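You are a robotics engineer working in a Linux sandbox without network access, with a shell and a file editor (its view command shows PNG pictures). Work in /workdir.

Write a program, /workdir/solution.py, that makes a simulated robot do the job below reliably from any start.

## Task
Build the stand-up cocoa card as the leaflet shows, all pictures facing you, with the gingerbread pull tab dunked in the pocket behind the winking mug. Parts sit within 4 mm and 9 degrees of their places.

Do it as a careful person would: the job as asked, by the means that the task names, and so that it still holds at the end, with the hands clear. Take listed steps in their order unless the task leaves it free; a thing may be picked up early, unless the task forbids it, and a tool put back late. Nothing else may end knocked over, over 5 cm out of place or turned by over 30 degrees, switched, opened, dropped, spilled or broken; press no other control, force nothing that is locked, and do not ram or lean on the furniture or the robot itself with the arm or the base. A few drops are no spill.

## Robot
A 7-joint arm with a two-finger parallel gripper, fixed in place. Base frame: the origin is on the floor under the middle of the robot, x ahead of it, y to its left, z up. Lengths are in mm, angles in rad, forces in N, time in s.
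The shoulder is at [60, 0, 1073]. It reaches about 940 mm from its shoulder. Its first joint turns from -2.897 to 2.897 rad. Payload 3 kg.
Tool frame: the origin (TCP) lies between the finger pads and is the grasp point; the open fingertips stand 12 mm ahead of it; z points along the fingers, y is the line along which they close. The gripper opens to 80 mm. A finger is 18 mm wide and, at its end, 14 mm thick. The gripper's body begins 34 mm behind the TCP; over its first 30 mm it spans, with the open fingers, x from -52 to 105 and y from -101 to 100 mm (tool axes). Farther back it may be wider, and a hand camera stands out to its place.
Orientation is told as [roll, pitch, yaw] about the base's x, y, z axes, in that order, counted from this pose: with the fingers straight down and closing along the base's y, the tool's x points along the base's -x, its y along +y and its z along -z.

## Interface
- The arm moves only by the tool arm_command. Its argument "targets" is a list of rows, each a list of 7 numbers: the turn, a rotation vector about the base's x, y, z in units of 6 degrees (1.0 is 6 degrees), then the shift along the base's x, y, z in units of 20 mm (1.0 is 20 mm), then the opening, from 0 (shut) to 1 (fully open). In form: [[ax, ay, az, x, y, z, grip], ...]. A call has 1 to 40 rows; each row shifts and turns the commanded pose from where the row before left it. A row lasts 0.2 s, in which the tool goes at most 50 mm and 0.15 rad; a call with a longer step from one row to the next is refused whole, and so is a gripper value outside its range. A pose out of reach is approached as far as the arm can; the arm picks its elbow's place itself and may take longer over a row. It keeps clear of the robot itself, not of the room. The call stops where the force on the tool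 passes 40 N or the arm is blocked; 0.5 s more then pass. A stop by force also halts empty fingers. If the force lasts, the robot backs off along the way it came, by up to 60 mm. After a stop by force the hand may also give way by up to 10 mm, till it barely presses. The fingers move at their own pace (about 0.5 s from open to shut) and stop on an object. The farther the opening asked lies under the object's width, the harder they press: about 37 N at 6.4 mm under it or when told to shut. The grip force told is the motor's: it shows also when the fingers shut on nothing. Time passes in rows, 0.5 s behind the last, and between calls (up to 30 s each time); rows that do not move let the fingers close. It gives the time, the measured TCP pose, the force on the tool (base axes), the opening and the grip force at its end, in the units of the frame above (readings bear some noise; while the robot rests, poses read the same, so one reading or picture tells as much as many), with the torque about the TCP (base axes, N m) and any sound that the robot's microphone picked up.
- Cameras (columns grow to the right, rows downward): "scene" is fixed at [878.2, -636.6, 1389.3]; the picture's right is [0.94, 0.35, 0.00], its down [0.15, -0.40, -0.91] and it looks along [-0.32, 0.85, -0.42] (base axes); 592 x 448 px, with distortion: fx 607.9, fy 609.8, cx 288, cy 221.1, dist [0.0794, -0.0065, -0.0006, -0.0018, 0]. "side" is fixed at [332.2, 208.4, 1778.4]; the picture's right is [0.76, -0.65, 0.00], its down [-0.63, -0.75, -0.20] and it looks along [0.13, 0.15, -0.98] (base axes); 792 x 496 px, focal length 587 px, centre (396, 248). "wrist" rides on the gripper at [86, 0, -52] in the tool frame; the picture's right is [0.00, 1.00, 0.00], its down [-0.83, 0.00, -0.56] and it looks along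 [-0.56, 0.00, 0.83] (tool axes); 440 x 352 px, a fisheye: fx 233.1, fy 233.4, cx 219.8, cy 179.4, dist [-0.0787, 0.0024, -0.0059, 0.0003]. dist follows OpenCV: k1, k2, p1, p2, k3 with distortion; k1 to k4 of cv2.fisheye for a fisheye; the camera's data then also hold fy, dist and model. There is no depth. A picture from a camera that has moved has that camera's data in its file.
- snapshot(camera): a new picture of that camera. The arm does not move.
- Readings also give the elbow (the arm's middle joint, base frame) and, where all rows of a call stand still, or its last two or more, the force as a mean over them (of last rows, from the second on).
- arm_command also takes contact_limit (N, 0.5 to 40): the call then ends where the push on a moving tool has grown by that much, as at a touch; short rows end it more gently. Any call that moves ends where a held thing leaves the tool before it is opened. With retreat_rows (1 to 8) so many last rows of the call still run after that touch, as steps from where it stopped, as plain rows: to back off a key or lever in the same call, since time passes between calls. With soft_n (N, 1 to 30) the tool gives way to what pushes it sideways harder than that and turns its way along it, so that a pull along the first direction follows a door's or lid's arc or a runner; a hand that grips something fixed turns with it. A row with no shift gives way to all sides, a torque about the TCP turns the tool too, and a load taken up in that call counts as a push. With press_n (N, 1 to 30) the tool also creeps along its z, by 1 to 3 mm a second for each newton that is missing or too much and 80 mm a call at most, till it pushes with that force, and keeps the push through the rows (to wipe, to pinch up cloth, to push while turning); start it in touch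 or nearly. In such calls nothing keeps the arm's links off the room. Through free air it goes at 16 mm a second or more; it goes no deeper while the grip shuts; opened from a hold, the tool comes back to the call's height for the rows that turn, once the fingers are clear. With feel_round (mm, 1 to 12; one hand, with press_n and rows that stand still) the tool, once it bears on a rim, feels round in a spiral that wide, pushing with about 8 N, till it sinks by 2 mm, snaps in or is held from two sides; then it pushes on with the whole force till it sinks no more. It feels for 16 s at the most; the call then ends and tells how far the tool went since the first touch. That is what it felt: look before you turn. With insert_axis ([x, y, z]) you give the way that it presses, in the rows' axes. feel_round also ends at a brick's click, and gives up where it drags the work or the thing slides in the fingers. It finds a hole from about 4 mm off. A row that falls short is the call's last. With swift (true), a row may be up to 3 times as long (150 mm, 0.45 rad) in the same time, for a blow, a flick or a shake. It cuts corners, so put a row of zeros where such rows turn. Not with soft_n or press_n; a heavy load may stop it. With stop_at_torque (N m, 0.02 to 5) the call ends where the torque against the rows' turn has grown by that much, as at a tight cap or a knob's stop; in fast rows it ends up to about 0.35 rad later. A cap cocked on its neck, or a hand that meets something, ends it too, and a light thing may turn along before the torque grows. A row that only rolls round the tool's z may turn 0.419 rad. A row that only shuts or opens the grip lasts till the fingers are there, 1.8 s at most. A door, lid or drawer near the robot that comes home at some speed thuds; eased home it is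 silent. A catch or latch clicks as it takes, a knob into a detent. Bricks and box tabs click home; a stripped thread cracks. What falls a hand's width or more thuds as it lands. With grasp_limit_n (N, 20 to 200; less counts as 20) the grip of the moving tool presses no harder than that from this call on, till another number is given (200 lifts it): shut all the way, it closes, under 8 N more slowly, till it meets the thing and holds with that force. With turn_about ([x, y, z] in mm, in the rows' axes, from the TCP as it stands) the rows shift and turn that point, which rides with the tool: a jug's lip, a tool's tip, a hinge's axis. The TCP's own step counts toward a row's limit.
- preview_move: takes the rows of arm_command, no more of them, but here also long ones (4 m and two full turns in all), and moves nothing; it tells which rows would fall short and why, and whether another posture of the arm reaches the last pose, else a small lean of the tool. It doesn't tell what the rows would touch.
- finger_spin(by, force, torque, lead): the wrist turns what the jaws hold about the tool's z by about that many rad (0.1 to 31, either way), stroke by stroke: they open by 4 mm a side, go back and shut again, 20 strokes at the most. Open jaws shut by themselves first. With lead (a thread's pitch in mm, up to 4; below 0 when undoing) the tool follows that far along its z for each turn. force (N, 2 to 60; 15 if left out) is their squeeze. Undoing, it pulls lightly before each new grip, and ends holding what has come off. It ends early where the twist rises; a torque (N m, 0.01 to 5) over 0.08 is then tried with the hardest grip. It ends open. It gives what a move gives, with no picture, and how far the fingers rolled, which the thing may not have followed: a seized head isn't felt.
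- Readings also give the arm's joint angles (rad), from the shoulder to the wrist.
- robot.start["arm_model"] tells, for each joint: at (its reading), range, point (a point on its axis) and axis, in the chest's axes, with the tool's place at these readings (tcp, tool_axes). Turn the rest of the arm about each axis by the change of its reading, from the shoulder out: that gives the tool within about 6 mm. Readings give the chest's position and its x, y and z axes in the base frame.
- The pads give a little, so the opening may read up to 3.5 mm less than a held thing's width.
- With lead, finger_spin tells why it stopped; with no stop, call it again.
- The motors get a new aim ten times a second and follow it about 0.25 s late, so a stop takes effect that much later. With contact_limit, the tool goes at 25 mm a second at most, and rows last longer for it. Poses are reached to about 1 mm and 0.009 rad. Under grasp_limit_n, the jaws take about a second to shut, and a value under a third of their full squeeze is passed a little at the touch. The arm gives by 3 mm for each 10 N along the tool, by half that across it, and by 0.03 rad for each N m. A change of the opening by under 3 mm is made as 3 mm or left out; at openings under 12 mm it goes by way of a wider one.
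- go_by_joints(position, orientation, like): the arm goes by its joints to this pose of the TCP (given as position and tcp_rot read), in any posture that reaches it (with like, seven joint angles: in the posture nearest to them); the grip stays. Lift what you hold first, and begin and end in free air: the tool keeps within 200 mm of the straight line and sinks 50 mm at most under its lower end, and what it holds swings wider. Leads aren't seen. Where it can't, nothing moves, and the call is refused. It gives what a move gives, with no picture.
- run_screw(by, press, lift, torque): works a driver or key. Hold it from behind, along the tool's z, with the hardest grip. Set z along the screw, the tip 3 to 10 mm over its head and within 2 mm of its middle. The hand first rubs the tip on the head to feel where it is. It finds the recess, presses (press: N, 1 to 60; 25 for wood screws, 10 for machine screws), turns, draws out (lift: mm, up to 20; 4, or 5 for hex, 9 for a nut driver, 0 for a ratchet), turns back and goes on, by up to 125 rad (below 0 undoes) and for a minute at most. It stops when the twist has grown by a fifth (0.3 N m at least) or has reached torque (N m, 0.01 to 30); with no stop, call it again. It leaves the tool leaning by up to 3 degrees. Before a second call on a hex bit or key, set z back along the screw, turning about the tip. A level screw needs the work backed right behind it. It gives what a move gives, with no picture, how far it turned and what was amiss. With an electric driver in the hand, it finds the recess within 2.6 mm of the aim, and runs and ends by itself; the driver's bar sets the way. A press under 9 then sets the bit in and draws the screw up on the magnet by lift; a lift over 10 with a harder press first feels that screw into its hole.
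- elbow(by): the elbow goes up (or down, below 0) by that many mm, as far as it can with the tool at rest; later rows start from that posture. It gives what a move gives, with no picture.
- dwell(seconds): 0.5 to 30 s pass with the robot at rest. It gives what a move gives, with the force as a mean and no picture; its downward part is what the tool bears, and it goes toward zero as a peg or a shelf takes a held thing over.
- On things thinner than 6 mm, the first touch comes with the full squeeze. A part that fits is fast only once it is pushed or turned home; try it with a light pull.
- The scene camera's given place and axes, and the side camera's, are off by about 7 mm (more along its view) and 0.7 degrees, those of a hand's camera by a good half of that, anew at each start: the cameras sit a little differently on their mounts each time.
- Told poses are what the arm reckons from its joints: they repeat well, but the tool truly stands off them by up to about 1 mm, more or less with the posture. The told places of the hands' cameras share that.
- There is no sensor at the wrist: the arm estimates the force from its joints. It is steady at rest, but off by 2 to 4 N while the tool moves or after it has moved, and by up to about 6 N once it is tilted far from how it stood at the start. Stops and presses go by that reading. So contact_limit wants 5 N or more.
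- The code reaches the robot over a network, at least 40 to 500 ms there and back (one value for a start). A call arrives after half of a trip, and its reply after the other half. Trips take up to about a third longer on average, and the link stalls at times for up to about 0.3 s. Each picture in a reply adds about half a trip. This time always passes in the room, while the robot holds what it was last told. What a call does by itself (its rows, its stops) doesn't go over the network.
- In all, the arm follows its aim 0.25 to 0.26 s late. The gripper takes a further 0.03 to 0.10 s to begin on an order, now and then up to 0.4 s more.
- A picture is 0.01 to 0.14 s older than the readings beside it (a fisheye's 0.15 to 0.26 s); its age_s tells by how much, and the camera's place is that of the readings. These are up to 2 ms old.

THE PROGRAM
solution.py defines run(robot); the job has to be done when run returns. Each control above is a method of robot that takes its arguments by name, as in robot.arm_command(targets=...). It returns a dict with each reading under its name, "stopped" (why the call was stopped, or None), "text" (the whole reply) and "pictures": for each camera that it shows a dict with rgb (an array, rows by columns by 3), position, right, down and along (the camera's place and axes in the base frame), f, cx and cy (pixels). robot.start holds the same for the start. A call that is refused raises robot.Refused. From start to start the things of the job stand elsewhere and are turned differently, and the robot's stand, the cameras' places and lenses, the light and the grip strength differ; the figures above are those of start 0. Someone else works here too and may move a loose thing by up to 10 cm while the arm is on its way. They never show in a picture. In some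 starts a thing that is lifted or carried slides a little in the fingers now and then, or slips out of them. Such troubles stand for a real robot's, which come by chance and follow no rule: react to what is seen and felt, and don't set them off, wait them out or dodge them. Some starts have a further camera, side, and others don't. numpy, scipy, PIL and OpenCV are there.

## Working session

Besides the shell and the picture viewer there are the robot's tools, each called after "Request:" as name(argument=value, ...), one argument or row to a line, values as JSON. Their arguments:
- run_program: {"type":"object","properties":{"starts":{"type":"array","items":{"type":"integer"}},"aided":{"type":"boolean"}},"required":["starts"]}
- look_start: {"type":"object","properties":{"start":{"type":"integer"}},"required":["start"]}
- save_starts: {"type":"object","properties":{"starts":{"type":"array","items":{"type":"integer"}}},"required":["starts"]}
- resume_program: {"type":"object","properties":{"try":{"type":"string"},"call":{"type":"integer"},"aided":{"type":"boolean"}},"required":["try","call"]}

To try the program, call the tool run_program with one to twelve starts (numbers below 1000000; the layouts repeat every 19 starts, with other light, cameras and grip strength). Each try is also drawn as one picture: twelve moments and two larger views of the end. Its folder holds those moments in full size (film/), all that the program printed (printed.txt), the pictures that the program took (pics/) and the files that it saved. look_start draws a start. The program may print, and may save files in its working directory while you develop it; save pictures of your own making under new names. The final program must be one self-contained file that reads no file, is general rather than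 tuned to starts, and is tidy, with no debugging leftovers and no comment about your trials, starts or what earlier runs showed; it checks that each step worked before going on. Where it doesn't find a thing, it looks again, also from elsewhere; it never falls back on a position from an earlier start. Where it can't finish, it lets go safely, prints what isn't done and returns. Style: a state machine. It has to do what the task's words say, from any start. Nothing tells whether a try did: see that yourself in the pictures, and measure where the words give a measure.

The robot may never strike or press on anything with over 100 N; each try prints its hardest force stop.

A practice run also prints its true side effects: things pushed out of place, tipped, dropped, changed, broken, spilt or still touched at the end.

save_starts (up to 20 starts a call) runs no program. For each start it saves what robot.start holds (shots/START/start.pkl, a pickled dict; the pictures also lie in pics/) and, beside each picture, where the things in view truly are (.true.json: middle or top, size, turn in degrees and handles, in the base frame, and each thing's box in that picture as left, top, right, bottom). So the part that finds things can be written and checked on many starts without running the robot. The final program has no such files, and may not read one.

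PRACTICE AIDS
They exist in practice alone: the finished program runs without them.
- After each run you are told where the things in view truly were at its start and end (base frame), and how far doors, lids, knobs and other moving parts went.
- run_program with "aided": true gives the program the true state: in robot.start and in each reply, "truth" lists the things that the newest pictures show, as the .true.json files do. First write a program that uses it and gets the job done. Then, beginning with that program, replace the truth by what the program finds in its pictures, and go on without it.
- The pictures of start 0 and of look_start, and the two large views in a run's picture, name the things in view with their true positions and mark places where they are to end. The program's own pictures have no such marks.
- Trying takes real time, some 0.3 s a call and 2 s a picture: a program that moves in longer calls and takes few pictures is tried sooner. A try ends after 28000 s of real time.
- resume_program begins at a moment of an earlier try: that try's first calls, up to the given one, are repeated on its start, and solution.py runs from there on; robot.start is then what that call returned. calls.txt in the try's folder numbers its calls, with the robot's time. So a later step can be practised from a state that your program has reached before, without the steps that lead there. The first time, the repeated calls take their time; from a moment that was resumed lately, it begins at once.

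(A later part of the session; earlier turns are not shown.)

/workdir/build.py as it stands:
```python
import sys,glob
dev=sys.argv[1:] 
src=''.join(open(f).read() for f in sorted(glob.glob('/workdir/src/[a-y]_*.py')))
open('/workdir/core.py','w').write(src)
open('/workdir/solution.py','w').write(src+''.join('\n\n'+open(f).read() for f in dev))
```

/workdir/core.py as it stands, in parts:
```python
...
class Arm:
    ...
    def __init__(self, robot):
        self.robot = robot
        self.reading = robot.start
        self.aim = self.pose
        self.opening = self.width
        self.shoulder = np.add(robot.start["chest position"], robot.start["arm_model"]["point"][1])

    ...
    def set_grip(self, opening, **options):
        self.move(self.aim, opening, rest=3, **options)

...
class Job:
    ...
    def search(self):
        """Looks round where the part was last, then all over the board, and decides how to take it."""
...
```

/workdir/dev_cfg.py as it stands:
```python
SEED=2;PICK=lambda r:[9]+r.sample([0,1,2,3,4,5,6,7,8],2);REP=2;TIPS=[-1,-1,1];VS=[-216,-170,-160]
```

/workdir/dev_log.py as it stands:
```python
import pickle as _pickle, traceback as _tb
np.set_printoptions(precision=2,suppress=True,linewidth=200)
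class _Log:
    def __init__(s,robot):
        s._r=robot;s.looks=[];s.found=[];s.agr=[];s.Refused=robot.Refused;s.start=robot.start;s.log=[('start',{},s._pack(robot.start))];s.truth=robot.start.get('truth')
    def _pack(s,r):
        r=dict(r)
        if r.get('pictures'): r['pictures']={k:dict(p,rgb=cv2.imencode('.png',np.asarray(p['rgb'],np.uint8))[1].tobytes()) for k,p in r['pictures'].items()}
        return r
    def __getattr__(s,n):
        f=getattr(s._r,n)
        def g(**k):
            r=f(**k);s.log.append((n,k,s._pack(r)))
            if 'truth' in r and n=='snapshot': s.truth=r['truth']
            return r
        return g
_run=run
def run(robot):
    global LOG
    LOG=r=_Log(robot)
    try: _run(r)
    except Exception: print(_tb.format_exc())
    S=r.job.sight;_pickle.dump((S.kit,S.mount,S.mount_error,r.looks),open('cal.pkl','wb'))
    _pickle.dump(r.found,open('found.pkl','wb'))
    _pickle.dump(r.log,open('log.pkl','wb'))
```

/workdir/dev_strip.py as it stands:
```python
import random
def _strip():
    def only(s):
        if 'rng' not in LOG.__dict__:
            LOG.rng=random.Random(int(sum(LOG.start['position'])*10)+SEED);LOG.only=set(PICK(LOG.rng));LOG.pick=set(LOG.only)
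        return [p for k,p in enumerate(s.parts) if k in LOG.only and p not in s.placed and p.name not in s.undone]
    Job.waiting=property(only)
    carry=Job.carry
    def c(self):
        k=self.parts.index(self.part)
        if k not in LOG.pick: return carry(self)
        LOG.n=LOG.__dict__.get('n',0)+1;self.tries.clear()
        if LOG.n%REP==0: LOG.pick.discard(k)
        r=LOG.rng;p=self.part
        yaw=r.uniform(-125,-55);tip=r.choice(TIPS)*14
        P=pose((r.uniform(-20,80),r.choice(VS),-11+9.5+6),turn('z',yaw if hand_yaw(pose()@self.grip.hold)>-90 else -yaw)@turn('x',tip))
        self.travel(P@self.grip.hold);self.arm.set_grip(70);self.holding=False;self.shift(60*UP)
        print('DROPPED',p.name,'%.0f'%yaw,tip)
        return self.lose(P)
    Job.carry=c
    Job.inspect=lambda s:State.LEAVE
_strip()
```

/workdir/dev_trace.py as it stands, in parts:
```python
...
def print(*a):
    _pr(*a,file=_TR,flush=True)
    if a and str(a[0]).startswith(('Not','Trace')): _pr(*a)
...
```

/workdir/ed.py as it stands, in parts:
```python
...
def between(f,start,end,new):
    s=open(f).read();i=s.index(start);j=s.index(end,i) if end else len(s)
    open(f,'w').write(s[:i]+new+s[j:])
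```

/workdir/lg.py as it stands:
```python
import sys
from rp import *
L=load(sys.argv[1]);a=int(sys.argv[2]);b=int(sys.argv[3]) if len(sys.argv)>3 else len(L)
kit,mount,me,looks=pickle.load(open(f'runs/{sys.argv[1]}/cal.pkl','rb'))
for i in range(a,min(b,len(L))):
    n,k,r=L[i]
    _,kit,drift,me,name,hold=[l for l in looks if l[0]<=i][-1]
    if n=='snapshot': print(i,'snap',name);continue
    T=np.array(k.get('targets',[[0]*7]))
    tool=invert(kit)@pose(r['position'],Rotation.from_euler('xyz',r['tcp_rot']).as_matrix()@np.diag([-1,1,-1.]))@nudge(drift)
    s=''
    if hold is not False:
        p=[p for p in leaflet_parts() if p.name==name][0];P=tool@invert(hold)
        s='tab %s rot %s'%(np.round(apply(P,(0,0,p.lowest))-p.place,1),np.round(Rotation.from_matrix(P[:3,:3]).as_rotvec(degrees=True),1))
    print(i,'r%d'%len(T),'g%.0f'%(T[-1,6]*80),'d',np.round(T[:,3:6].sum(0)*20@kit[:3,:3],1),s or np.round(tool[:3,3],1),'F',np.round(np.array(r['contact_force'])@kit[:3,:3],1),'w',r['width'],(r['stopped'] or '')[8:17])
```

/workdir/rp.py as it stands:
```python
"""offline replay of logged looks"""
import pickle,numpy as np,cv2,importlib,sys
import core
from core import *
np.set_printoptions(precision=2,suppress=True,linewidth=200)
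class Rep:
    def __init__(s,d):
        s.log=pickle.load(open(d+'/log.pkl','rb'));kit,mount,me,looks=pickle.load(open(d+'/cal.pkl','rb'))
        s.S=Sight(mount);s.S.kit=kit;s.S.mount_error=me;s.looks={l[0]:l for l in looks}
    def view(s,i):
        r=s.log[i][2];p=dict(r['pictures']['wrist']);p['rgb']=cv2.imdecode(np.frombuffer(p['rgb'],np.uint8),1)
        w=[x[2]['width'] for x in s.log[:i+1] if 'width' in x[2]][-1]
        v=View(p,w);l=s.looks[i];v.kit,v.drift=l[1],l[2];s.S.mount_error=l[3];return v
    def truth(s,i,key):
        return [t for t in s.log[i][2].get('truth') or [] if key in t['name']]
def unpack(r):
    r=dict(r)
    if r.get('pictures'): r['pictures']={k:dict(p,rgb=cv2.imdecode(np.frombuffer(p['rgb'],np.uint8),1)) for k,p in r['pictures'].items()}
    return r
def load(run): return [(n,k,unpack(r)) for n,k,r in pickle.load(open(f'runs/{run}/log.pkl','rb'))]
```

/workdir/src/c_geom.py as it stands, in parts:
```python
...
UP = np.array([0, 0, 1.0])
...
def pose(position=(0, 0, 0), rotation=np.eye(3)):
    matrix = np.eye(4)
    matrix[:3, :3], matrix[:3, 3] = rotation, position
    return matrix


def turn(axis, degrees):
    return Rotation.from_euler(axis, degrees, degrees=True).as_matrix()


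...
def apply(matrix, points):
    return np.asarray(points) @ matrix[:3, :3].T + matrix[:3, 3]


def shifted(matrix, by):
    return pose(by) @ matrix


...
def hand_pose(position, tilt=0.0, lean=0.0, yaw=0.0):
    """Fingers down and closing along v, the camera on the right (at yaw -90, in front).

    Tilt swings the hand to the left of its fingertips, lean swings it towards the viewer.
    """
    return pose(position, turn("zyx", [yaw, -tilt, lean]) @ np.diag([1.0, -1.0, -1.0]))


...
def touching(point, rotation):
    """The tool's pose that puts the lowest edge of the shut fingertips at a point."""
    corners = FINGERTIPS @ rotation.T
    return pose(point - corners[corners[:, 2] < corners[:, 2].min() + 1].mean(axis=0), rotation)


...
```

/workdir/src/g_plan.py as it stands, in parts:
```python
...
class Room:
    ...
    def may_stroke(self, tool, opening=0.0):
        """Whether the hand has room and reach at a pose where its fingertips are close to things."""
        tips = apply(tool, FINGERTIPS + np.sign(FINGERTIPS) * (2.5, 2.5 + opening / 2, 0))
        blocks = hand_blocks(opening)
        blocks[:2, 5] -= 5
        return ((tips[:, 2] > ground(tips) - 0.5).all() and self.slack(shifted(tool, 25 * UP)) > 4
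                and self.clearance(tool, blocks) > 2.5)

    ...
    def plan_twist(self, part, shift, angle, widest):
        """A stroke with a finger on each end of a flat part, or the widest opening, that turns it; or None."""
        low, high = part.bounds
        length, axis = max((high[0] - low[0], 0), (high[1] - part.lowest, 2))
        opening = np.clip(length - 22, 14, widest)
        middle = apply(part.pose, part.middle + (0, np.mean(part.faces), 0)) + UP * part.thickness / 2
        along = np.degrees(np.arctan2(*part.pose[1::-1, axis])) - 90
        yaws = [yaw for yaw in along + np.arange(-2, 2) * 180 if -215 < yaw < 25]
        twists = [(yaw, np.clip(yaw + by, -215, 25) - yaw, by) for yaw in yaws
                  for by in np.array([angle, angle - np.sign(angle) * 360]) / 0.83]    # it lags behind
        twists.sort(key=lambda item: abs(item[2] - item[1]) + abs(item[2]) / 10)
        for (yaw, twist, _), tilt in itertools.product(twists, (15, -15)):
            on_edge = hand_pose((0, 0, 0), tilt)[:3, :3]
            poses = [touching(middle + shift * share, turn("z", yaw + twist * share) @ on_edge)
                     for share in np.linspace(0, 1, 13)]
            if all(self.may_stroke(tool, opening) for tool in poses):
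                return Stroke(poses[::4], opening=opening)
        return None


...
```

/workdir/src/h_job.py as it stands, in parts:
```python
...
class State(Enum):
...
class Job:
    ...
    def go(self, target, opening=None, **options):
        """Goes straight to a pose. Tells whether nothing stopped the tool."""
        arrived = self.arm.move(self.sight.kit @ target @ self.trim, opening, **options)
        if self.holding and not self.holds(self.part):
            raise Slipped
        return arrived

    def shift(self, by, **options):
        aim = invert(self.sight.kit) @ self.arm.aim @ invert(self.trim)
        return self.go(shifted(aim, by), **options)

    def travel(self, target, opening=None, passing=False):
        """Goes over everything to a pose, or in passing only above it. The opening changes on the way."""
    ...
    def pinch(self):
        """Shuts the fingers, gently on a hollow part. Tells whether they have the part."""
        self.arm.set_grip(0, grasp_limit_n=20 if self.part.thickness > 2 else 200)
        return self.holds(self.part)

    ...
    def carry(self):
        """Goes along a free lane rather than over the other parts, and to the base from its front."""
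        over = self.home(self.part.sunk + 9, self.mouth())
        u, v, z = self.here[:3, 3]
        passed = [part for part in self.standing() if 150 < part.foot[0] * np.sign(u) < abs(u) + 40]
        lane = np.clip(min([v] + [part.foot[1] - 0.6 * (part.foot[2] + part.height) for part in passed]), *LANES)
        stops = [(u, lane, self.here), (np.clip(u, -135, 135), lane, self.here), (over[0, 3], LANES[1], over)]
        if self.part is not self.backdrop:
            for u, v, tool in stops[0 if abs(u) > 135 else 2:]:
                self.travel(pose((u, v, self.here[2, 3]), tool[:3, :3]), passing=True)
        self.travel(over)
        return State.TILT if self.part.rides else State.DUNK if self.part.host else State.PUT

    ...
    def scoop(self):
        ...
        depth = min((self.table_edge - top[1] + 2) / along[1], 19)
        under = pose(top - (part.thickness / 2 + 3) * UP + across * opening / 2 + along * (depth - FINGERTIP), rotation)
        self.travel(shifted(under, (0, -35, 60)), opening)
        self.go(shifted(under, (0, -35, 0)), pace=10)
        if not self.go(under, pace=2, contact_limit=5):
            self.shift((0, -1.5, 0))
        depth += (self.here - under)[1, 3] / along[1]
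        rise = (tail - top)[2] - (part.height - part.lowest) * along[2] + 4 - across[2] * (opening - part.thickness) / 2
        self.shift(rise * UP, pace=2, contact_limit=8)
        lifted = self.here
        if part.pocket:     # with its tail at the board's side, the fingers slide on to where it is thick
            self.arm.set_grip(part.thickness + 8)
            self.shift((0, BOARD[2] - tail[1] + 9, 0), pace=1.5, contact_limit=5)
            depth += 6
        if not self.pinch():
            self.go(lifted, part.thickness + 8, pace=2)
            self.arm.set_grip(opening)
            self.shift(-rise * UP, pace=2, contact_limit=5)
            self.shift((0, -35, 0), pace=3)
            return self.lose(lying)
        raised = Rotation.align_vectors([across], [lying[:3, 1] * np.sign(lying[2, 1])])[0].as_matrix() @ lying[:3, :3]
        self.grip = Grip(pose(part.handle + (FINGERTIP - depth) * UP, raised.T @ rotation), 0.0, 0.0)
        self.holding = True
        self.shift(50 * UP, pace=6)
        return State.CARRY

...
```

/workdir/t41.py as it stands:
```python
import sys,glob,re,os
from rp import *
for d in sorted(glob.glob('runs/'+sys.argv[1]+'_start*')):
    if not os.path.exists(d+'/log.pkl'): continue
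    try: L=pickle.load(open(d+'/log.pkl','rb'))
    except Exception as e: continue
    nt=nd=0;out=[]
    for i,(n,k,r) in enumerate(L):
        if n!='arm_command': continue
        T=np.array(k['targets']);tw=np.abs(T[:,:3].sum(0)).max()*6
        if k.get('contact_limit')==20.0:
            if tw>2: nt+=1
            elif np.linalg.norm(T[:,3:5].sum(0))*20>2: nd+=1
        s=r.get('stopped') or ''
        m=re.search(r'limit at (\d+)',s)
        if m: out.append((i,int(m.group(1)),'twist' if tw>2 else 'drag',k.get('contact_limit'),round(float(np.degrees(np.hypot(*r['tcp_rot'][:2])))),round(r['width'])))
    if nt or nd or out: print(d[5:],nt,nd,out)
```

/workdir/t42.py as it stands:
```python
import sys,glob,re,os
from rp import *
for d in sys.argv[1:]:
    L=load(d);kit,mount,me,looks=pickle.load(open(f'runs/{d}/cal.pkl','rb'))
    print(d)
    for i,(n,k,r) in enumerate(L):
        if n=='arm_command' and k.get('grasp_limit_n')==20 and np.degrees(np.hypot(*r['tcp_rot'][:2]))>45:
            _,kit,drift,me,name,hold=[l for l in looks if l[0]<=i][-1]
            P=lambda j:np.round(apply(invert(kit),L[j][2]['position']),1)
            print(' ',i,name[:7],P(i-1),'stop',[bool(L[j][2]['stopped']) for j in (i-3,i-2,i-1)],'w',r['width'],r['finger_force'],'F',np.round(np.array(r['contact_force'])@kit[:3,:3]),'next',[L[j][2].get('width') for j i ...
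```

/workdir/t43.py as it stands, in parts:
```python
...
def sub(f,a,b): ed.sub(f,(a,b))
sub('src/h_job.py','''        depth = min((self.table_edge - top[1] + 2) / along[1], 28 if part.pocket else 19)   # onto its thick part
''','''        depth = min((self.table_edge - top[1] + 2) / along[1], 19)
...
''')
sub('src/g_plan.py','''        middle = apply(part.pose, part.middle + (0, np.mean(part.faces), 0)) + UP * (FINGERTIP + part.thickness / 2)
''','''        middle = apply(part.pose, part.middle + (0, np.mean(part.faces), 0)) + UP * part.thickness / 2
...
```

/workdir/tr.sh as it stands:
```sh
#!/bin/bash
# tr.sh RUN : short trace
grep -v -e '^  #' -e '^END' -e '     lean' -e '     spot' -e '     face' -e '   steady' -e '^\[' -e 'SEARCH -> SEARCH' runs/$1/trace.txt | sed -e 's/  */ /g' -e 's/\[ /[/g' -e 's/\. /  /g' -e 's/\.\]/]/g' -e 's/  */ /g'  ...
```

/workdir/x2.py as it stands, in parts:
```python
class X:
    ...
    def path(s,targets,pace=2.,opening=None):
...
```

```bash
cd /workdir && cat > t44.py <<'E'
import ed
def sub(f,a,b): ed.sub(f,(a,b))
ed.between('src/h_job.py','''        self.shift(rise * UP, pace=2, contact_limit=8)
''','''            self.shift((0, -35, 0), pace=3)
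''','''        lift = rise * np.array([0, 0.45 if part.pocket else 0, 1])  # slanting in, to get under a pocket's lip
        self.shift(lift, pace=2, contact_limit=8)
        if not self.pinch():
            self.arm.set_grip(opening)
            self.shift(-lift, pace=2, contact_limit=5)
''')
ed.between('src/g_plan.py','''        for (yaw, twist, _), tilt in itertools.product(twists, (15, -15)):
''','''            if all(self.may_stroke(tool, opening) for tool in poses):
''','''        edges = [touching((-aside, 0, 0), hand_pose((0, 0, 0), tilt)[:3, :3])
                 for tilt, aside in ((15, 0), (-15, 0), (7, 7))]
        for (yaw, twist, _), edge in itertools.product(twists, edges):
            poses = [pose(middle + shift * share, turn("z", yaw + twist * share)) @ edge
                     for share in np.linspace(0, 1, 13)]
''')
sub('src/h_job.py','''        self.travel(over)
        return State.TILT''','''        self.travel(shifted(over, 12 * UP))
        self.go(over, pace=4, rest=1)
        return State.TILT''')
sub('dev_strip.py',"P=pose((r.uniform(-20,80),r.choice(VS),-11+9.5+6)","v=r.choice(VS);P=pose((r.uniform(-20,80),v,(-11 if v<-200 else 0)+9.5+8)")
sub('dev_strip.py',"self.travel(P@self.grip.hold);","self.travel(shifted(P@self.grip.hold,15*UP));self.go(P@self.grip.hold,pace=3,contact_limit=6);")
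E
python3 t44.py && sed -n '/def touching/,/^$/p' src/c_geom.py && python3 build.py dev_trace.py dev_log.py dev_cfg.py dev_strip.py && python3 - <<'E'
import solution as S, numpy as np
for tilt,aside in ((15,0),(-15,0),(7,7)):
    T=S.touching((-aside,0,0),S.hand_pose((0,0,0),tilt)[:3,:3]);print(np.round(S.apply(T,S.FINGERTIPS),1).tolist())
E
```

```text
def touching(point, rotation):
    """The tool's pose that puts the lowest edge of the shut fingertips at a point."""
    corners = FINGERTIPS @ rotation.T
    return pose(point - corners[corners[:, 2] < corners[:, 2].min() + 1].mean(axis=0), rotation)

[[0.0, 14.0, 0.0], [0.0, -14.0, 0.0], [17.4, 14.0, 4.7], [17.4, -14.0, 4.7]]
[[-17.4, 14.0, 4.7], [-17.4, -14.0, 4.7], [0.0, 14.0, 0.0], [0.0, -14.0, 0.0]]
[[-7.0, 14.0, 0.0], [-7.0, -14.0, 0.0], [10.9, 14.0, 2.2], [10.9, -14.0, 2.2]]
```

```bash
cd /workdir && sed -i 's/(-15, 0), (7, 7))/(-15, 0), (7, 9))/' src/g_plan.py && python3 build.py dev_trace.py dev_log.py dev_cfg.py dev_strip.py
```

```text
(no output)
```

Request:
run_program(
  starts=[12,14,7],
)

```text
start 12: the program ran to its end; ended at 1922 s after 1007 calls; force stops 2, the hardest at 43 N; side effects: sc cup red on the floor; picture: runs/058_start12/film.png
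truly, at the start (base frame, mm): gingerbread man cutout middle [622.0, 99.0, 764.0], turned -45.0 degrees; tree biscuit cutout middle [595.0, 218.0, 767.0], turned -45.0 degrees; gingerbread girl cutout middle [548.0, 173.0, 766.0], turned -45.0 degrees; candy cane cutout middle [702.0, 111.0, 773.0], turned -45.0 degrees; snowflake cup cutout middle [275.0, 446.0, 770.0], turned -45.0 degrees; marshmallow cup cutout middle [183.0, 538.0, 770.0], turned -45.0 degrees; candy cane cutout middle [583.0, 138.0, 773.0], turned -45.0 degrees; cream topped mug cutout middle [340.0, 494.0, 777.0], turned -45.0 degrees; dotted mug cutout middle [234.0, 600.0, 773.0], turned -45.0 degrees; winking mug cutout middle [292.0, 549.0, 773.0], turned -45.0 degrees; speech bubble cutout middle [668.0, 145.0, 784.0], turned -45.0 degrees; gingerbread pull tab middle [629.0, 181.0, 784.0], turned -45.0 degrees; snowflake backdrop middle [362.0, 617.0, 795.0], turned -45.0 degrees; folded greeting banner middle [704.0, 237.0, 773.0], turned -45.0 degrees
truly, at the end (base frame, mm): gingerbread man cutout middle [622.0, 99.0, 764.0], turned -45.0 degrees; tree biscuit cutout middle [595.0, 218.0, 767.0], turned -45.0 degrees; gingerbread girl cutout middle [543.0, 335.0, 767.0], turned -45.0 degrees; candy cane cutout middle [702.0, 111.0, 773.0], turned -45.0 degrees; snowflake cup cutout middle [369.0, 220.0, 1.0], turned -135.0 degrees; marshmallow cup cutout middle [183.0, 538.0, 770.0], turned -45.0 degrees; candy cane cutout middle [583.0, 138.0, 773.0], turned -45.0 degrees; cream topped mug cutout middle [341.0, 494.0, 777.0], turned -45.0 degrees; dotted mug cutout middle [234.0, 600.0, 773.0], turned -45.0 degrees; winking mug cutout middle [292.0, 549.0, 773.0], turned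 -45.0 degrees; speech bubble cutout middle [668.0, 145.0, 784.0], turned -45.0 degrees; gingerbread pull tab middle [628.0, 180.0, 784.0], turned -45.0 degrees; snowflake backdrop middle [364.0, 618.0, 795.0], turned -45.0 degrees; folded greeting banner middle [704.0, 237.0, 773.0], turned -45.0 degrees; green project board middle [495.0, 382.0, 755.0], turned -45.0 degrees; stepped card base middle [523.0, 409.0, 762.0], turned -45.0 degrees
Not done: the snowflake cup (picking up the snowflake cup didn't work in 24 tries).
Not done: the winking mug (taking the winking mug didn't work in 10 tries).

start 14: the program ran to its end; ended at 2077 s after 1128 calls; force stops 0; side effects: none; picture: runs/058_start14/film.png
truly, at the start (base frame, mm): gingerbread man cutout middle [658.0, 64.0, 764.0], turned -45.0 degrees; tree biscuit cutout middle [630.0, 183.0, 767.0], turned -45.0 degrees; gingerbread girl cutout middle [583.0, 138.0, 766.0], turned -45.0 degrees; candy cane cutout middle [737.0, 76.0, 773.0], turned -45.0 degrees; snowflake cup cutout middle [311.0, 410.0, 770.0], turned -45.0 degrees; marshmallow cup cutout middle [219.0, 503.0, 770.0], turned -45.0 degrees; candy cane cutout middle [618.0, 103.0, 773.0], turned -45.0 degrees; cream topped mug cutout middle [376.0, 459.0, 777.0], turned -45.0 degrees; dotted mug cutout middle [270.0, 565.0, 773.0], turned -45.0 degrees; winking mug cutout middle [327.0, 513.0, 773.0], turned -45.0 degrees; speech bubble cutout middle [704.0, 110.0, 784.0], turned -45.0 degrees; gingerbread pull tab middle [665.0, 146.0, 784.0], turned -45.0 degrees; snowflake backdrop middle [397.0, 581.0, 795.0], turned -45.0 degrees; folded greeting banner middle [739.0, 202.0, 773.0], turned -45.0 degrees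; green project board middle [530.0, 346.0, 755.0], turned -45.0 degrees; stepped card base middle [559.0, 375.0, 762.0], turned -45.0 degrees
truly, at the end (base frame, mm): gingerbread man cutout middle [658.0, 64.0, 764.0], turned -45.0 degrees; tree biscuit cutout middle [529.0, 349.0, 768.0], turned -46.0 degrees; gingerbread girl cutout middle [583.0, 138.0, 766.0], turned -45.0 degrees; candy cane cutout middle [737.0, 76.0, 773.0], turned -45.0 degrees; snowflake cup cutout middle [311.0, 410.0, 770.0], turned -45.0 degrees; marshmallow cup cutout middle [563.0, 354.0, 785.0], turned -44.0 degrees; candy cane cutout middle [618.0, 103.0, 773.0], turned -45.0 degrees; cream topped mug cutout middle [376.0, 458.0, 777.0], turned -45.0 degrees; dotted mug cutout middle [269.0, 565.0, 773.0], turned -45.0 degrees; winking mug cutout middle [181.0, 2.0, 50.0], turned -151.0 degrees; speech bubble cutout middle [704.0, 110.0, 784.0], turned -45.0 degrees; gingerbread pull tab middle [664.0, 145.0, 784.0], turned -45.0 degrees; snowflake backdrop middle [402.0, 586.0, 795.0], turned -45.0 degrees; folded greeting banner middle [739.0, 201.0, 773.0], turned -45.0 degrees; green project board middle [530.0, 346.0, 755.0], turned -45.0 degrees; stepped card base middle [557.0, 375.0, 762.0], turned -45.0 degrees
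Not done: the winking mug (picking up the winking mug didn't work in 24 tries).

start 7: the program ran to its end; ended at 2454 s after 1134 calls; force stops 0; side effects: none; picture: runs/058_start7/film.png
truly, at the start (base frame, mm): gingerbread man cutout middle [728.0, 134.0, 764.0], turned -45.0 degrees; tree biscuit cutout middle [701.0, 254.0, 767.0], turned -45.0 degrees; gingerbread girl cutout middle [654.0, 209.0, 766.0], turned -45.0 degrees; candy cane cutout middle [808.0, 147.0, 773.0], turned -45.0 degrees; snowflake cup cutout middle [382.0, 481.0, 770.0], turned -45.0 degrees; marshmallow cup cutout middle [289.0, 573.0, 770.0], turned -45.0 degrees; candy cane cutout middle [689.0, 174.0, 773.0], turned -45.0 degrees; cream topped mug cutout middle [447.0, 529.0, 777.0], turned -45.0 degrees; dotted mug cutout middle [340.0, 636.0, 773.0], turned -45.0 degrees; winking mug cutout middle [398.0, 584.0, 773.0], turned -45.0 degrees; speech bubble cutout middle [774.0, 180.0, 784.0], turned -45.0 degrees; gingerbread pull tab middle [735.0, 216.0, 784.0], turned -45.0 degrees; snowflake backdrop middle [468.0, 652.0, 795.0], turned -45.0 degrees; folded greeting banner middle [810.0, 272.0, 773.0], turned -45.0 degrees; green project board middle [601.0, 417.0, 755.0], turned -45.0 degrees; stepped card base middle [629.0, 445.0, 762.0], turned -45.0 degrees
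truly, at the end (base frame, mm): gingerbread man cutout middle [729.0, 135.0, 764.0], turned -45.0 degrees; tree biscuit cutout middle [701.0, 254.0, 767.0], turned -45.0 degrees; gingerbread girl cutout middle [654.0, 209.0, 766.0], turned -45.0 degrees; candy cane cutout middle [808.0, 147.0, 773.0], turned -45.0 degrees; snowflake cup cutout middle [586.0, 472.0, 785.0], turned -45.0 degrees; marshmallow cup cutout middle [290.0, 574.0, 770.0], turned -45.0 degrees; candy cane cutout middle [689.0, 174.0, 773.0], turned -45.0 degrees; cream topped mug cutout middle [447.0, 530.0, 777.0], turned -45.0 degrees; dotted mug cutout middle [628.0, 468.0, 802.0], turned -45.0 degrees; winking mug cutout middle [680.0, 423.0, 802.0], turned -45.0 degrees; speech bubble cutout middle [775.0, 181.0, 784.0], turned -45.0 degrees; gingerbread pull tab middle [735.0, 216.0, 784.0], turned -45.0 degrees; snowflake backdrop middle [471.0, 655.0, 795.0], turned -45.0 degrees; folded greeting banner middle [810.0, 272.0, 773.0], turned -45.0 degrees; green project board middle [601.0, 417.0, 755.0], turned -45.0 degrees; stepped card base middle [628.0, 446.0, 762.0], turned -45.0 degrees
```

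```bash
cd /workdir && python3 t41.py 058; python3 t42.py 058_start12 058_start7 058_start14 | cut -c1-130; ./tr.sh 058_start12 | grep -v '^! stopped.*changed' | cut -c1-90 | awk '/snowflake/{f=1} f' | head -42
```

```text
058_start12 29 31 [(66, 40, 'twist', 20.0, 15, 19), (660, 43, 'drag', 20.0, 11, 0)]
058_start14 33 35 []
058_start7 69 36 []
058_start12
058_start7
  921 winking [   5.8 -241.5    6.1] stop [True, False, True] w 8.8 20.7 F [-4. -7. -2.] next [8.0, 8.0, 8.0]
  1077 winking [  -2.6 -242.9    1.2] stop [False, False, True] w 12.4 19.7 F [ -2. -14.  -4.] next [36.8, 36.8, 36.8]
  1096 winking [  -3.2 -243.1    3.7] stop [False, False, True] w 9.6 23.4 F [ -2. -12.  -2.] next [36.0, 36.0, 36.0]
  1115 winking [  -1.8 -243.    11. ] stop [False, False, True] w 8.0 22.4 F [-2. -3.  0.] next [8.0, 8.0, 8.0]
058_start14
TOOK snowflake cup [0 0 37.7] tilt 0 0.0 0.0 w 1.9 25.3
 push left -11.8 at [64.3 -159 ]
DROPPED snowflake cup -62 14
! #256 snowflake cup CARRY -> SEARCH [5 -176 114]
FOUND #265 3.22 [-8 -183 1] up [-0.88 -0.47 -0 ]
STROKE press at [-5 -188 15] by [10 32 0] twist 75 yaw -62 lean -13
FOUND #287 3.57 [4 -163 1] up [-0.15 -0.99 -0.03]
STROKE press at [5 -150 15] by [44 -63 -1] twist 0 yaw -90 lean -15
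FOUND #307 1.56 [44 -221 -10] up [-0.16 -0.99 0 ]
STROKE press at [45 -209 4] by [0 -5 0] twist 0 yaw -90 lean -15
FOUND #324 1.59 [44 -225 -10] up [-0.15 -0.99 0 ]
STROKE press at [33 -215 4] by [5 -5 0] twist 0 yaw -90 lean 15
FOUND #341 1.41 [49 -230 -10] up [-0.15 -0.99 0 ]
! #341 snowflake cup SEARCH -> SCOOP [30 -213 112]
SCOOPED [-3.8 0 36.2] [-0.15 -0 -0.99] w 1.9
 push left -11.4 at [120.6 -159.9]
DROPPED snowflake cup -105 14
! #355 snowflake cup CARRY -> SEARCH [84 -172 113]
FOUND #364 3.57 [98 -168 1] up [0.96 0.26 0.02]
STROKE press at [118 -180 15] by [-98 10 0] twist 0 yaw -90 lean -15
FOUND #381 3.57 [3 -156 1] up [0.96 0.27 0.01]
STROKE press at [5 -162 15] by [-10 6 0] twist -127 yaw -74 lean -14
FOUND #400 3.57 [-5 -161 1] up [0.94 -0.35 -0.01]
STROKE press at [-7 -166 15] by [1 10 -0] twist -84 yaw -110 lean -14
FOUND #422 3.57 [-5 -158 1] up [0.72 -0.69 -0.02]
STROKE press at [-9 -163 15] by [3 6 -0] twist -56 yaw -134 lean -11
FOUND #441 3.57 [-9 -158 1] up [0.48 -0.87 -0.03]
STROKE press at [-14 -161 15] by [8 4 -0] twist -35 yaw -151 lean -7
FOUND #461 3.57 [-2 -157 1] up [0.24 -0.97 -0.03]
STROKE press at [4 -156 15] by [2 -2 -0] twist -17 yaw 14 lean 4
FOUND #480 3.57 [-1 -157 1] up [0.12 -0.99 -0.03]
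STROKE press at [-6 -145 15] by [50 -68 -2] twist 0 yaw -90 lean -15
FOUND #503 1.61 [45 -220 -10] up [0.07 -1 0 ]
STROKE press at [41 -208 4] by [3 -9 0] twist 0 yaw -90 lean -15
FOUND #520 1.43 [48 -229 -10] up [0.07 -1 -0 ]
! #520 snowflake cup SEARCH -> SCOOP [26 -213 112]
SCOOPED [-3.8 0 36.8] [0.07 0 -1 ] w 1.9
 push left 11.9 at [8.2 -93.1]
 feel left -16.2 
! #562 snowflake cup CHECK -> SEARCH [-52 -48 119]
FOUND #574 3.24 [-39 -128 1] up [-0.01 -1 0 ]
FOUND #586 3.63 [-39 -129 1] up [-0 -1 -0.02]
```

```bash
cd /workdir && python3 lg.py 058_start12 526 562 | cut -c1-140; python3 lg.py 058_start12 384 393
```

```text
526 r9 g30 d [-0.  -0.  17.2] [  46. -244.   12.] F [ 0.7  2.3 -1.3] w 29.6 
527 r4 g0 d [0. 0. 0.] [  45.9 -243.3   13. ] F [-0.1  1.2  3. ] w 1.9 
528 r9 g0 d [-0. -0. 50.] [  46.  -243.6   62.3] F [ 0.1  0.4 -1.6] w 1.9 
529 r2 g0 d [-0.  -0.  10.3] [  45.8 -243.8   72.4] F [ 0.6  0.4 -1. ] w 1.9 
530 r10 g0 d [-97.3 129.1   0. ] [ -42.1 -127.1   72.3] F [0.  0.  0.2] w 1.9 
531 r2 g0 d [-0.  -0.  23.8] [ -42.  -128.6   83.5] F [-0.2  0.6 -1.2] w 1.9 
532 r5 g0 d [ -9.9 117.2  12.6] [ -41.9 -126.2   83.1] F [ 0.1  0.4 -1.2] w 1.9 
533 r30 g0 d [-10.  114.8   1. ] [ -42.7 -122.6   81.7] F [-0.1 -0.3 -0.9] w 1.9 
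534 snap snowflake cup
535 r5 g0 d [ -8.7 112.1   1.9] tab [   7.9 -103.6    6.3] rot [7.2 0.6 0.2] F [ 1.1  0.9 -0.9] w 1.9 
536 r5 g0 d [ -8.3 109.    3. ] tab [   8.5 -101.5    6.1] rot [7.5 0.5 0.2] F [ 0.3  0.  -1.1] w 1.9 
537 r5 g0 d [ -8.8 107.3   3.3] tab [  8.3 -98.6   5.3] rot [7.7 0.5 0.2] F [-0.   0.4 -0.6] w 1.9 
538 r4 g0 d [ -8.7 104.4   4.1] tab [  7.5 -96.5   5.2] rot [7.7 0.5 0.2] F [-0.3  0.1 -0.2] w 1.9 
539 r40 g0 d [ -7.9 102.4 -16.3] tab [  8.2 -93.1   2.8] rot [8.1 0.4 0.3] F [ 1.3  0.4 -0.2] w 1.9 
540 r3 g0 d [0. 0. 0.] tab [  9.7 -90.1 -25.2] rot [ 8.2  0.3 -0.9] F [1.3 2.5 4.2] w 1.9 
541 r4 g11 d [0. 0. 0.] tab [  9.8 -90.3 -25.1] rot [ 8.2  0.3 -0.9] F [-0.3  0.7 -0.6] w 11.0 
542 r4 g11 d [ 0.   0.  30.2] tab [  7.9 -91.5   3.1] rot [8.2 0.3 0.2] F [0.4 1.3 0.2] w 11.0 
543 r4 g24 d [0. 0. 0.] tab [  8.4 -91.3   3.2] rot [8.2 0.4 0.2] F [0.4 1.3 0.2] w 23.9 
544 snap snowflake cup
545 r3 g24 d [ 0.   0.  35.2] [ -42.7 -110.2   85.1] F [-0.5  1.2 -1.3] w 23.9 
546 r15 g80 d [-5.3 84.1 28.9] [-46.6 -54.8 103.2] F [ 0.2  0.8 -0.1] w 80.2 
547 snap snowflake cup
548 r19 g40 d [-17.4  36.5   0. ] [-46.4 -54.3 102. ] F [ 0.4  0.6 -0.3] w 39.9 
549 r17 g40 d [-16.6  35.3  -4.5] [-47.6 -53.1 100.7] F [-0.3  1.1  0. ] w 39.9 
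550 snap snowflake cup
551 r2 g40 d [ 0.  -0.  28.3] [-47.7 -55.2 108.7] F [-0.1  1.  -1.3] w 39.9 
552 r3 g80 d [-25.3  29.1  20. ] [-53.4 -49.2 112.7] F [-0.  -0.3 -0.9] w 80.2 
553 snap snowflake cup
554 r16 g40 d [-9.6 30.   0. ] [-54.3 -49.1 111.3] F [-1.   0.8 -0.5] w 39.9 
555 r15 g40 d [ -8.7  30.  -14.4] [-54.7 -48.9 109.2] F [ 0.1  0.9 -0.9] w 39.9 
556 snap snowflake cup
557 r2 g40 d [-0.  -0.  34.2] [-54.5 -50.2 118.9] F [-0.1  0.4 -0.5] w 39.9 
558 r3 g80 d [31.5 24.1 24.5] [-50.6 -48.4 121.1] F [ 0.2  0.4 -0.4] w 80.2 
559 snap snowflake cup
560 r14 g40 d [-12.4  29.5   0. ] [-51.3 -48.3 120.4] F [ 0.1  1.5 -0.9] w 39.9 
561 r14 g40 d [-11.7  29.2 -23.3] [-51.7 -48.3 119. ] F [ 0.3  0.4 -1.1] w 39.9 
384 snap snowflake cup
385 r2 g28 d [-3.5  0.3 -0.2] [   4.3 -162.3   45.2] F [0.3 0.1 0.3] w 28.5 
386 r19 g28 d [  0.    0.  -37.7] [   5.4 -162.6   16.8] F [-0.3 -1.3  3.3] w 28.5 in row 16
387 r2 g28 d [-1.8 -0.8 -2.4] [   3.9 -162.4   16.8] F [0.8 0.6 4.3] w 28.9 
388 r15 g28 d [-5.8  1.2  0. ] [  -2.3 -160.7   16.6] F [0.1 0.4 7.1] w 28.5 
389 r15 g28 d [-3.4  3.9  0. ] [  -5.2 -158.5   16.7] F [ 1.7 -0.1  8.1] w 28.5 
390 r15 g28 d [0.2 4.3 0. ] [  -5.5 -154.6   16.8] F [ 1.1 -0.1  9. ] w 28.5 
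391 r4 g28 d [ 0.  0. 20.] [  -5.5 -155.    33.9] F [-0.3  0.1  0.2] w 28.5 
392 r4 g28 d [-0.   0.  77.1] [  -5.4 -154.6  111.1] F [ 0.4  0.  -1.4] w 28.5 
```

```bash
cd /workdir && python3 - <<'E'
from rp import *
L=load('058_start12')
for i in (523,528,529,530,531,532,533,546,548): 
    r=L[i][2];print(i,r['joint angles'],r['tcp_rot'],r['stopped']);print('   ',r['text'].split('chest axes')[1][70:500].replace('\n',' | '))
print(L[0][2]['arm_model']['range'])
E
python3 - <<'E'
import glob,pickle,numpy as np,re,os
os.chdir('/workdir')
from rp import *
for d in sorted(glob.glob('runs/0[45]*_start*')):
    if not os.path.exists(d+'/log.pkl'): continue
    try:L=pickle.load(open(d+'/log.pkl','rb'))
    except: continue
    out=[i for i,(n,k,r) in enumerate(L) if n=='arm_command' and re.search('short|reach',r.get('text',''))]
    if out: print(d,len(out),out[:12])
E
```

```text
523 [0.583, 0.517, -0.154, 2.848, 2.8, 1.274, -1.576] [1.043, -0.002, -0.784] None
     the hardest at 40 N
528 [0.602, 0.227, -0.134, 2.868, 2.801, 1.004, -1.522] [1.042, -0.002, -0.784] None
     the hardest at 40 N
529 [0.602, 0.182, -0.134, 2.878, 2.796, 0.97, -1.515] [1.042, -0.002, -0.784] None
     the hardest at 40 N
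530 [0.738, 0.637, 0.152, 1.855, 2.834, -0.574, -1.248] [0.107, -0.068, -0.791] None
    far: 1, the hardest at 40 N
531 [0.723, 0.606, 0.164, 1.874, 2.838, -0.574, -1.253] [0.119, -0.061, -0.791] None
    ops so far: 1, the hardest at 40 N
532 [0.721, 0.613, 0.166, 1.864, 2.836, -0.578, -1.255] [0.119, -0.061, -0.791] None
     the hardest at 40 N
533 [0.726, 0.618, 0.162, 1.859, 2.831, -0.572, -1.246] [0.126, -0.063, -0.792] None
     the hardest at 40 N
546 [0.726, 0.67, 0.159, 1.67, 2.855, -0.571, -2.358] [0.089, -0.242, 0.268] None
    far: 1, the hardest at 40 N
548 [0.688, 0.677, 0.195, 1.665, 2.862, -0.569, -2.557] [0.066, -0.246, 0.451] None
     the hardest at 40 N
[[-2.86234, 2.86234], [-1.72788, 1.72788], [-2.86234, 2.86234], [0.10472, 3.03687], [-2.86234, 2.86234], [-0.57596, 3.12414], [-3.64774, 2.07694]]
runs/046_start104 1 [479]
runs/053_start12 6 [488, 489, 490, 491, 496, 551]
runs/054_start14 6 [327, 328, 330, 331, 334, 337]
runs/058_start12 271 [530, 531, 532, 533, 535, 536, 537, 538, 539, 545, 546, 548]
```

```bash
cd /workdir && python3 - <<'E'
import glob,pickle,numpy as np,re,os
from rp import *
for d in sorted(glob.glob('runs/0[45]*_start*')):
    if not os.path.exists(d+'/log.pkl'): continue
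    try:L=pickle.load(open(d+'/log.pkl','rb'))
    except: continue
    R=[(i,r) for i,(n,k,r) in enumerate(L) if 'joint angles' in r]
    J=np.array([r['joint angles'] for i,r in R]);tilt=np.array([np.degrees(np.arccos(np.cos(r['tcp_rot'][0])*np.cos(r['tcp_rot'][1]))) for i,r in R])
    n=tilt<40
    if np.abs(J[n,4]).max()>1.4: print(d[5:],'scoops',int(((tilt[1:]>50)&(tilt[:-1]<=50)).sum()),'j5 max',np.abs(J[n,4]).max(),'n>1.6',(np.abs(J[n,4])>1.6).sum(),'n>2.2',(np.abs(J[n,4])>2.2).sum(),'j6min',J[n,5].min(), 'j5 scoop',np.round(J[tilt>50,4][::12],1)[:6])
for d,I in (('046_start104',(479,)),('053_start12',(487,488,491,492,496,497,551,552)),('054_start14',(327,331,337))):
    L=load(d)
    for i in I: r=L[i][2];print(d,i,r['joint angles'],re.findall('[^\n]*(?:short|reach)[^\n]*',r['text'])[:1] if 'text' in r else '') if 'joint angles' in r else 0
E
```

```text
041_start12 scoops 0 j5 max 1.47 n>1.6 0 n>2.2 0 j6min -0.14 j5 scoop []
048_start113 scoops 1 j5 max 2.066 n>1.6 8 n>2.2 0 j6min -0.408 j5 scoop [2.7]
053_start0 scoops 4 j5 max 1.817 n>1.6 14 n>2.2 0 j6min -0.574 j5 scoop [2.8 2.9 2.8]
053_start12 scoops 5 j5 max 2.143 n>1.6 19 n>2.2 0 j6min -0.572 j5 scoop [2.7 2.9 2.8 2.7]
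054_start12 scoops 19 j5 max 2.032 n>1.6 15 n>2.2 0 j6min -0.367 j5 scoop [2.7 2.7 2.7 2.8 2.8 2.8]
054_start14 scoops 4 j5 max 2.857 n>1.6 5 n>2.2 5 j6min -0.576 j5 scoop [2.7 2.8 2.8 2.9]
055_start12 scoops 8 j5 max 1.417 n>1.6 0 n>2.2 0 j6min -0.4 j5 scoop [2.7 2.9 2.8 2.8 2.7 2.7]
055_start14 scoops 0 j5 max 2.084 n>1.6 70 n>2.2 0 j6min -0.384 j5 scoop []
055_start7 scoops 12 j5 max 1.442 n>1.6 0 n>2.2 0 j6min -0.073 j5 scoop [2.8 2.9 2.9 2.8 2.8 2.9]
058_start12 scoops 4 j5 max 2.876 n>1.6 380 n>2.2 380 j6min -0.593 j5 scoop [2.7 2.8 2.8]
058_start14 scoops 4 j5 max 2.0 n>1.6 26 n>2.2 0 j6min -0.442 j5 scoop [2.7 2.6 2.8]
046_start104 479 [-0.271, 0.658, 0.663, 2.508, 2.862, 0.822, -1.97] ['out of reach, approached as far as the arm can: row 2 (row 2: joint 5 at its end (1 is at the shoulder); short by 4.0 mm and 0.0 rad)']
053_start12 488 [2.353, -0.393, -1.717, 3.033, 0.464, -0.569, 0.826] ['out of reach, approached as far as the arm can: row 6 (row 6: joint 4, 6 at its end (1 is at the shoulder); short by 9.0 mm and 0.105 rad)']
053_start12 491 [2.424, -0.36, -1.82, 3.03, 0.354, -0.572, 0.915] ['out of reach, approached as far as the arm can: row 2 (row 2: joint 4, 6 at its end (1 is at the shoulder); short by 5.0 mm and 0.017 rad)']
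053_start12 492 [2.11, -0.372, -1.447, 3.035, 0.546, -0.487, 0.775] []
053_start12 496 [2.36, -0.403, -1.745, 3.032, 0.443, -0.569, 0.819] ['out of reach, approached as far as the arm can: row 3 (row 3: joint 4, 6 at its end (1 is at the shoulder); short by 5.0 mm and 0.0 rad)']
053_start12 497 [2.332, -0.414, -1.705, 3.03, 0.482, -0.565, 0.785] []
053_start12 551 [0.555, 0.126, -0.024, 2.85, 2.854, 0.819, -1.511] ['out of reach, approached as far as the arm can: row 1 (row 1: joint 5 at its end (1 is at the shoulder); short by 8.0 mm and 0.052 rad)']
053_start12 552 [0.564, -0.147, -0.005, 2.883, 2.806, 0.586, -1.414] []
054_start14 327 [-1.522, 0.595, 1.508, 3.002, 2.724, 0.604, -2.162] ["out of reach, approached as far as the arm can: row 4 (row 4: the arm would meet the robot's body; short by 5.0 mm and 0.0 rad)"]
054_start14 331 [0.154, 0.398, 0.487, 2.194, 2.857, -0.574, -2.527] ['out of reach, approached as far as the arm can: row 13 (row 13: joint 5, 6 at its end (1 is at the shoulder); short by 4.0 mm and 0.052 rad)']
054_start14 337 [0.129, 0.407, 0.501, 2.189, 2.831, -0.572, -3.079] ['out of reach, approached as far as the arm can: row 3 (row 3: joint 5, 6 at its end (1 is at the shoulder); short by 3.0 mm and 0.052 rad)']
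```

```bash
cd /workdir && ./tr.sh 058_start14 | grep -v '^! stopped.*changed' | cut -c1-100 | awk '/TOOK winking/{f=1} f' | head -24; python3 lg.py 058_start7 1074 1079; python3 lg.py 058_start7 1093 1097; grep -B1 "winking mug SEARCH -> SCOOP" runs/058_start7/trace.txt | grep FOUND | sed -e 's/  */ /g' | cut -c1-150
```

```text
TOOK winking mug [-1.1 3.1 35 ] tilt 0 2.0 0.0 w 8.4 18.1
 push left -26.7 at [9.8 -176.1]
DROPPED winking mug -90 -14
! #652 winking mug CARRY -> SEARCH [79 -159 110]
FOUND #661 3.00 [88 -159 9] up [1 0.02 0 ]
STROKE press at [109 -164 21] by [-88 1 0] twist 0 yaw -90 lean 15
FOUND #680 3.01 [2 -159 9] up [1 0.01 0 ]
STROKE press at [2 -164 23] by [-7 8 0] twist -109 yaw -89 lean -15
FOUND #699 3.00 [-1 -157 9] up [-0.3 -0.95 -0 ]
STROKE press at [5 -159 23] by [1 1 0] twist 21 yaw -18 lean -4
FOUND #718 3.01 [-1 -157 9] up [0.07 -1 0 ]
STROKE press at [-2 -130 21] by [-0 -67 -1] twist 0 yaw -90 lean 15
FOUND #738 2.78 [-1 -215 -1] up [0.01 -0.99 -0.14]
STROKE press at [-10 -199 21] by [5 -15 -1] twist 0 yaw -90 lean -15
FOUND #756 2.09 [2 -225 -3] up [-0 -1 0.01]
STROKE press at [-6 -198 10] by [-0 -4 -0] twist 0 yaw -90 lean 15
FOUND #774 2.05 [2 -226 -2] up [0 -1 0.01]
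STROKE press at [-6 -199 10] by [1 -3 -0] twist 0 yaw -90 lean 15
FOUND #792 -4.50 [-129 -103 89] up [0 -1 0.01]
FOUND #800 -0.68 [7 -46 39] up [0.26 -0.72 0.64]
FOUND #808 -0.62 [-3 -46 42] up [-0.08 -0.68 0.73]
FOUND #817 -1.32 [1 -36 33] up [-0.01 -0.11 0.99]
FOUND #826 -0.51 [-181 -69 32] up [0.01 -0.19 0.98]
FOUND #835 -1.27 [349 -66 31] up [-0.31 -0.84 0.44]
1074 r6 g36 d [  0.   0. -60.] [  -3.  -277.4   -0.3] F [-3.1  3.2 -1.2] w 36.8 
1075 r18 g36 d [-0. 35.  0.] [  -2.3 -243.4   -0.3] F [-4.1  0.7 -0.7] w 36.8 
1076 r11 g36 d [ 0.   8.8 19.5] [  -2.6 -243.4    1.5] F [-5.6  1.2 -3.2] w 36.8 in row 4:
1077 r4 g0 d [0. 0. 0.] [  -2.9 -249.4   -1.4] F [ -1.8 -14.1  -3.8] w 12.4 
1078 r4 g36 d [0. 0. 0.] [  -2.9 -250.1   -0.3] F [-4.3  5.2 -2.4] w 36.8 
1093 r6 g36 d [  0.   0. -60.] [  -3.9 -279.     0.6] F [-1.7  3.3 -0.5] w 36.0 
1094 r18 g36 d [-0. 35.  0.] [  -4.6 -244.3    0.6] F [-2.3  1.4 -3.8] w 36.4 
1095 r11 g36 d [ 0.   8.8 19.5] [  -3.2 -243.8    4.1] F [-2.  -0.  -4.1] w 36.4 in row 5:
1096 r4 g0 d [0. 0. 0.] [  -3.6 -248.     3.3] F [ -2.4 -11.7  -2.3] w 9.6 
FOUND #914 1.79 [ 9. -227. -3.] up [-0.02 -1. 0.02] face [-0.02 0.02 1. ]
FOUND #1070 1.68 [ -1. -229. -3.] up [ 0. -1. 0.02] face [-0.01 0.02 1. ]
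FOUND #1089 1.53 [ -1. -231. -3.] up [ 0. -1. 0.02] face [-0.01 0.02 1. ]
FOUND #1108 1.50 [ -0. -232. -3.] up [-0.04 -1. 0.02] face [-0.01 0.03 1. ]
```

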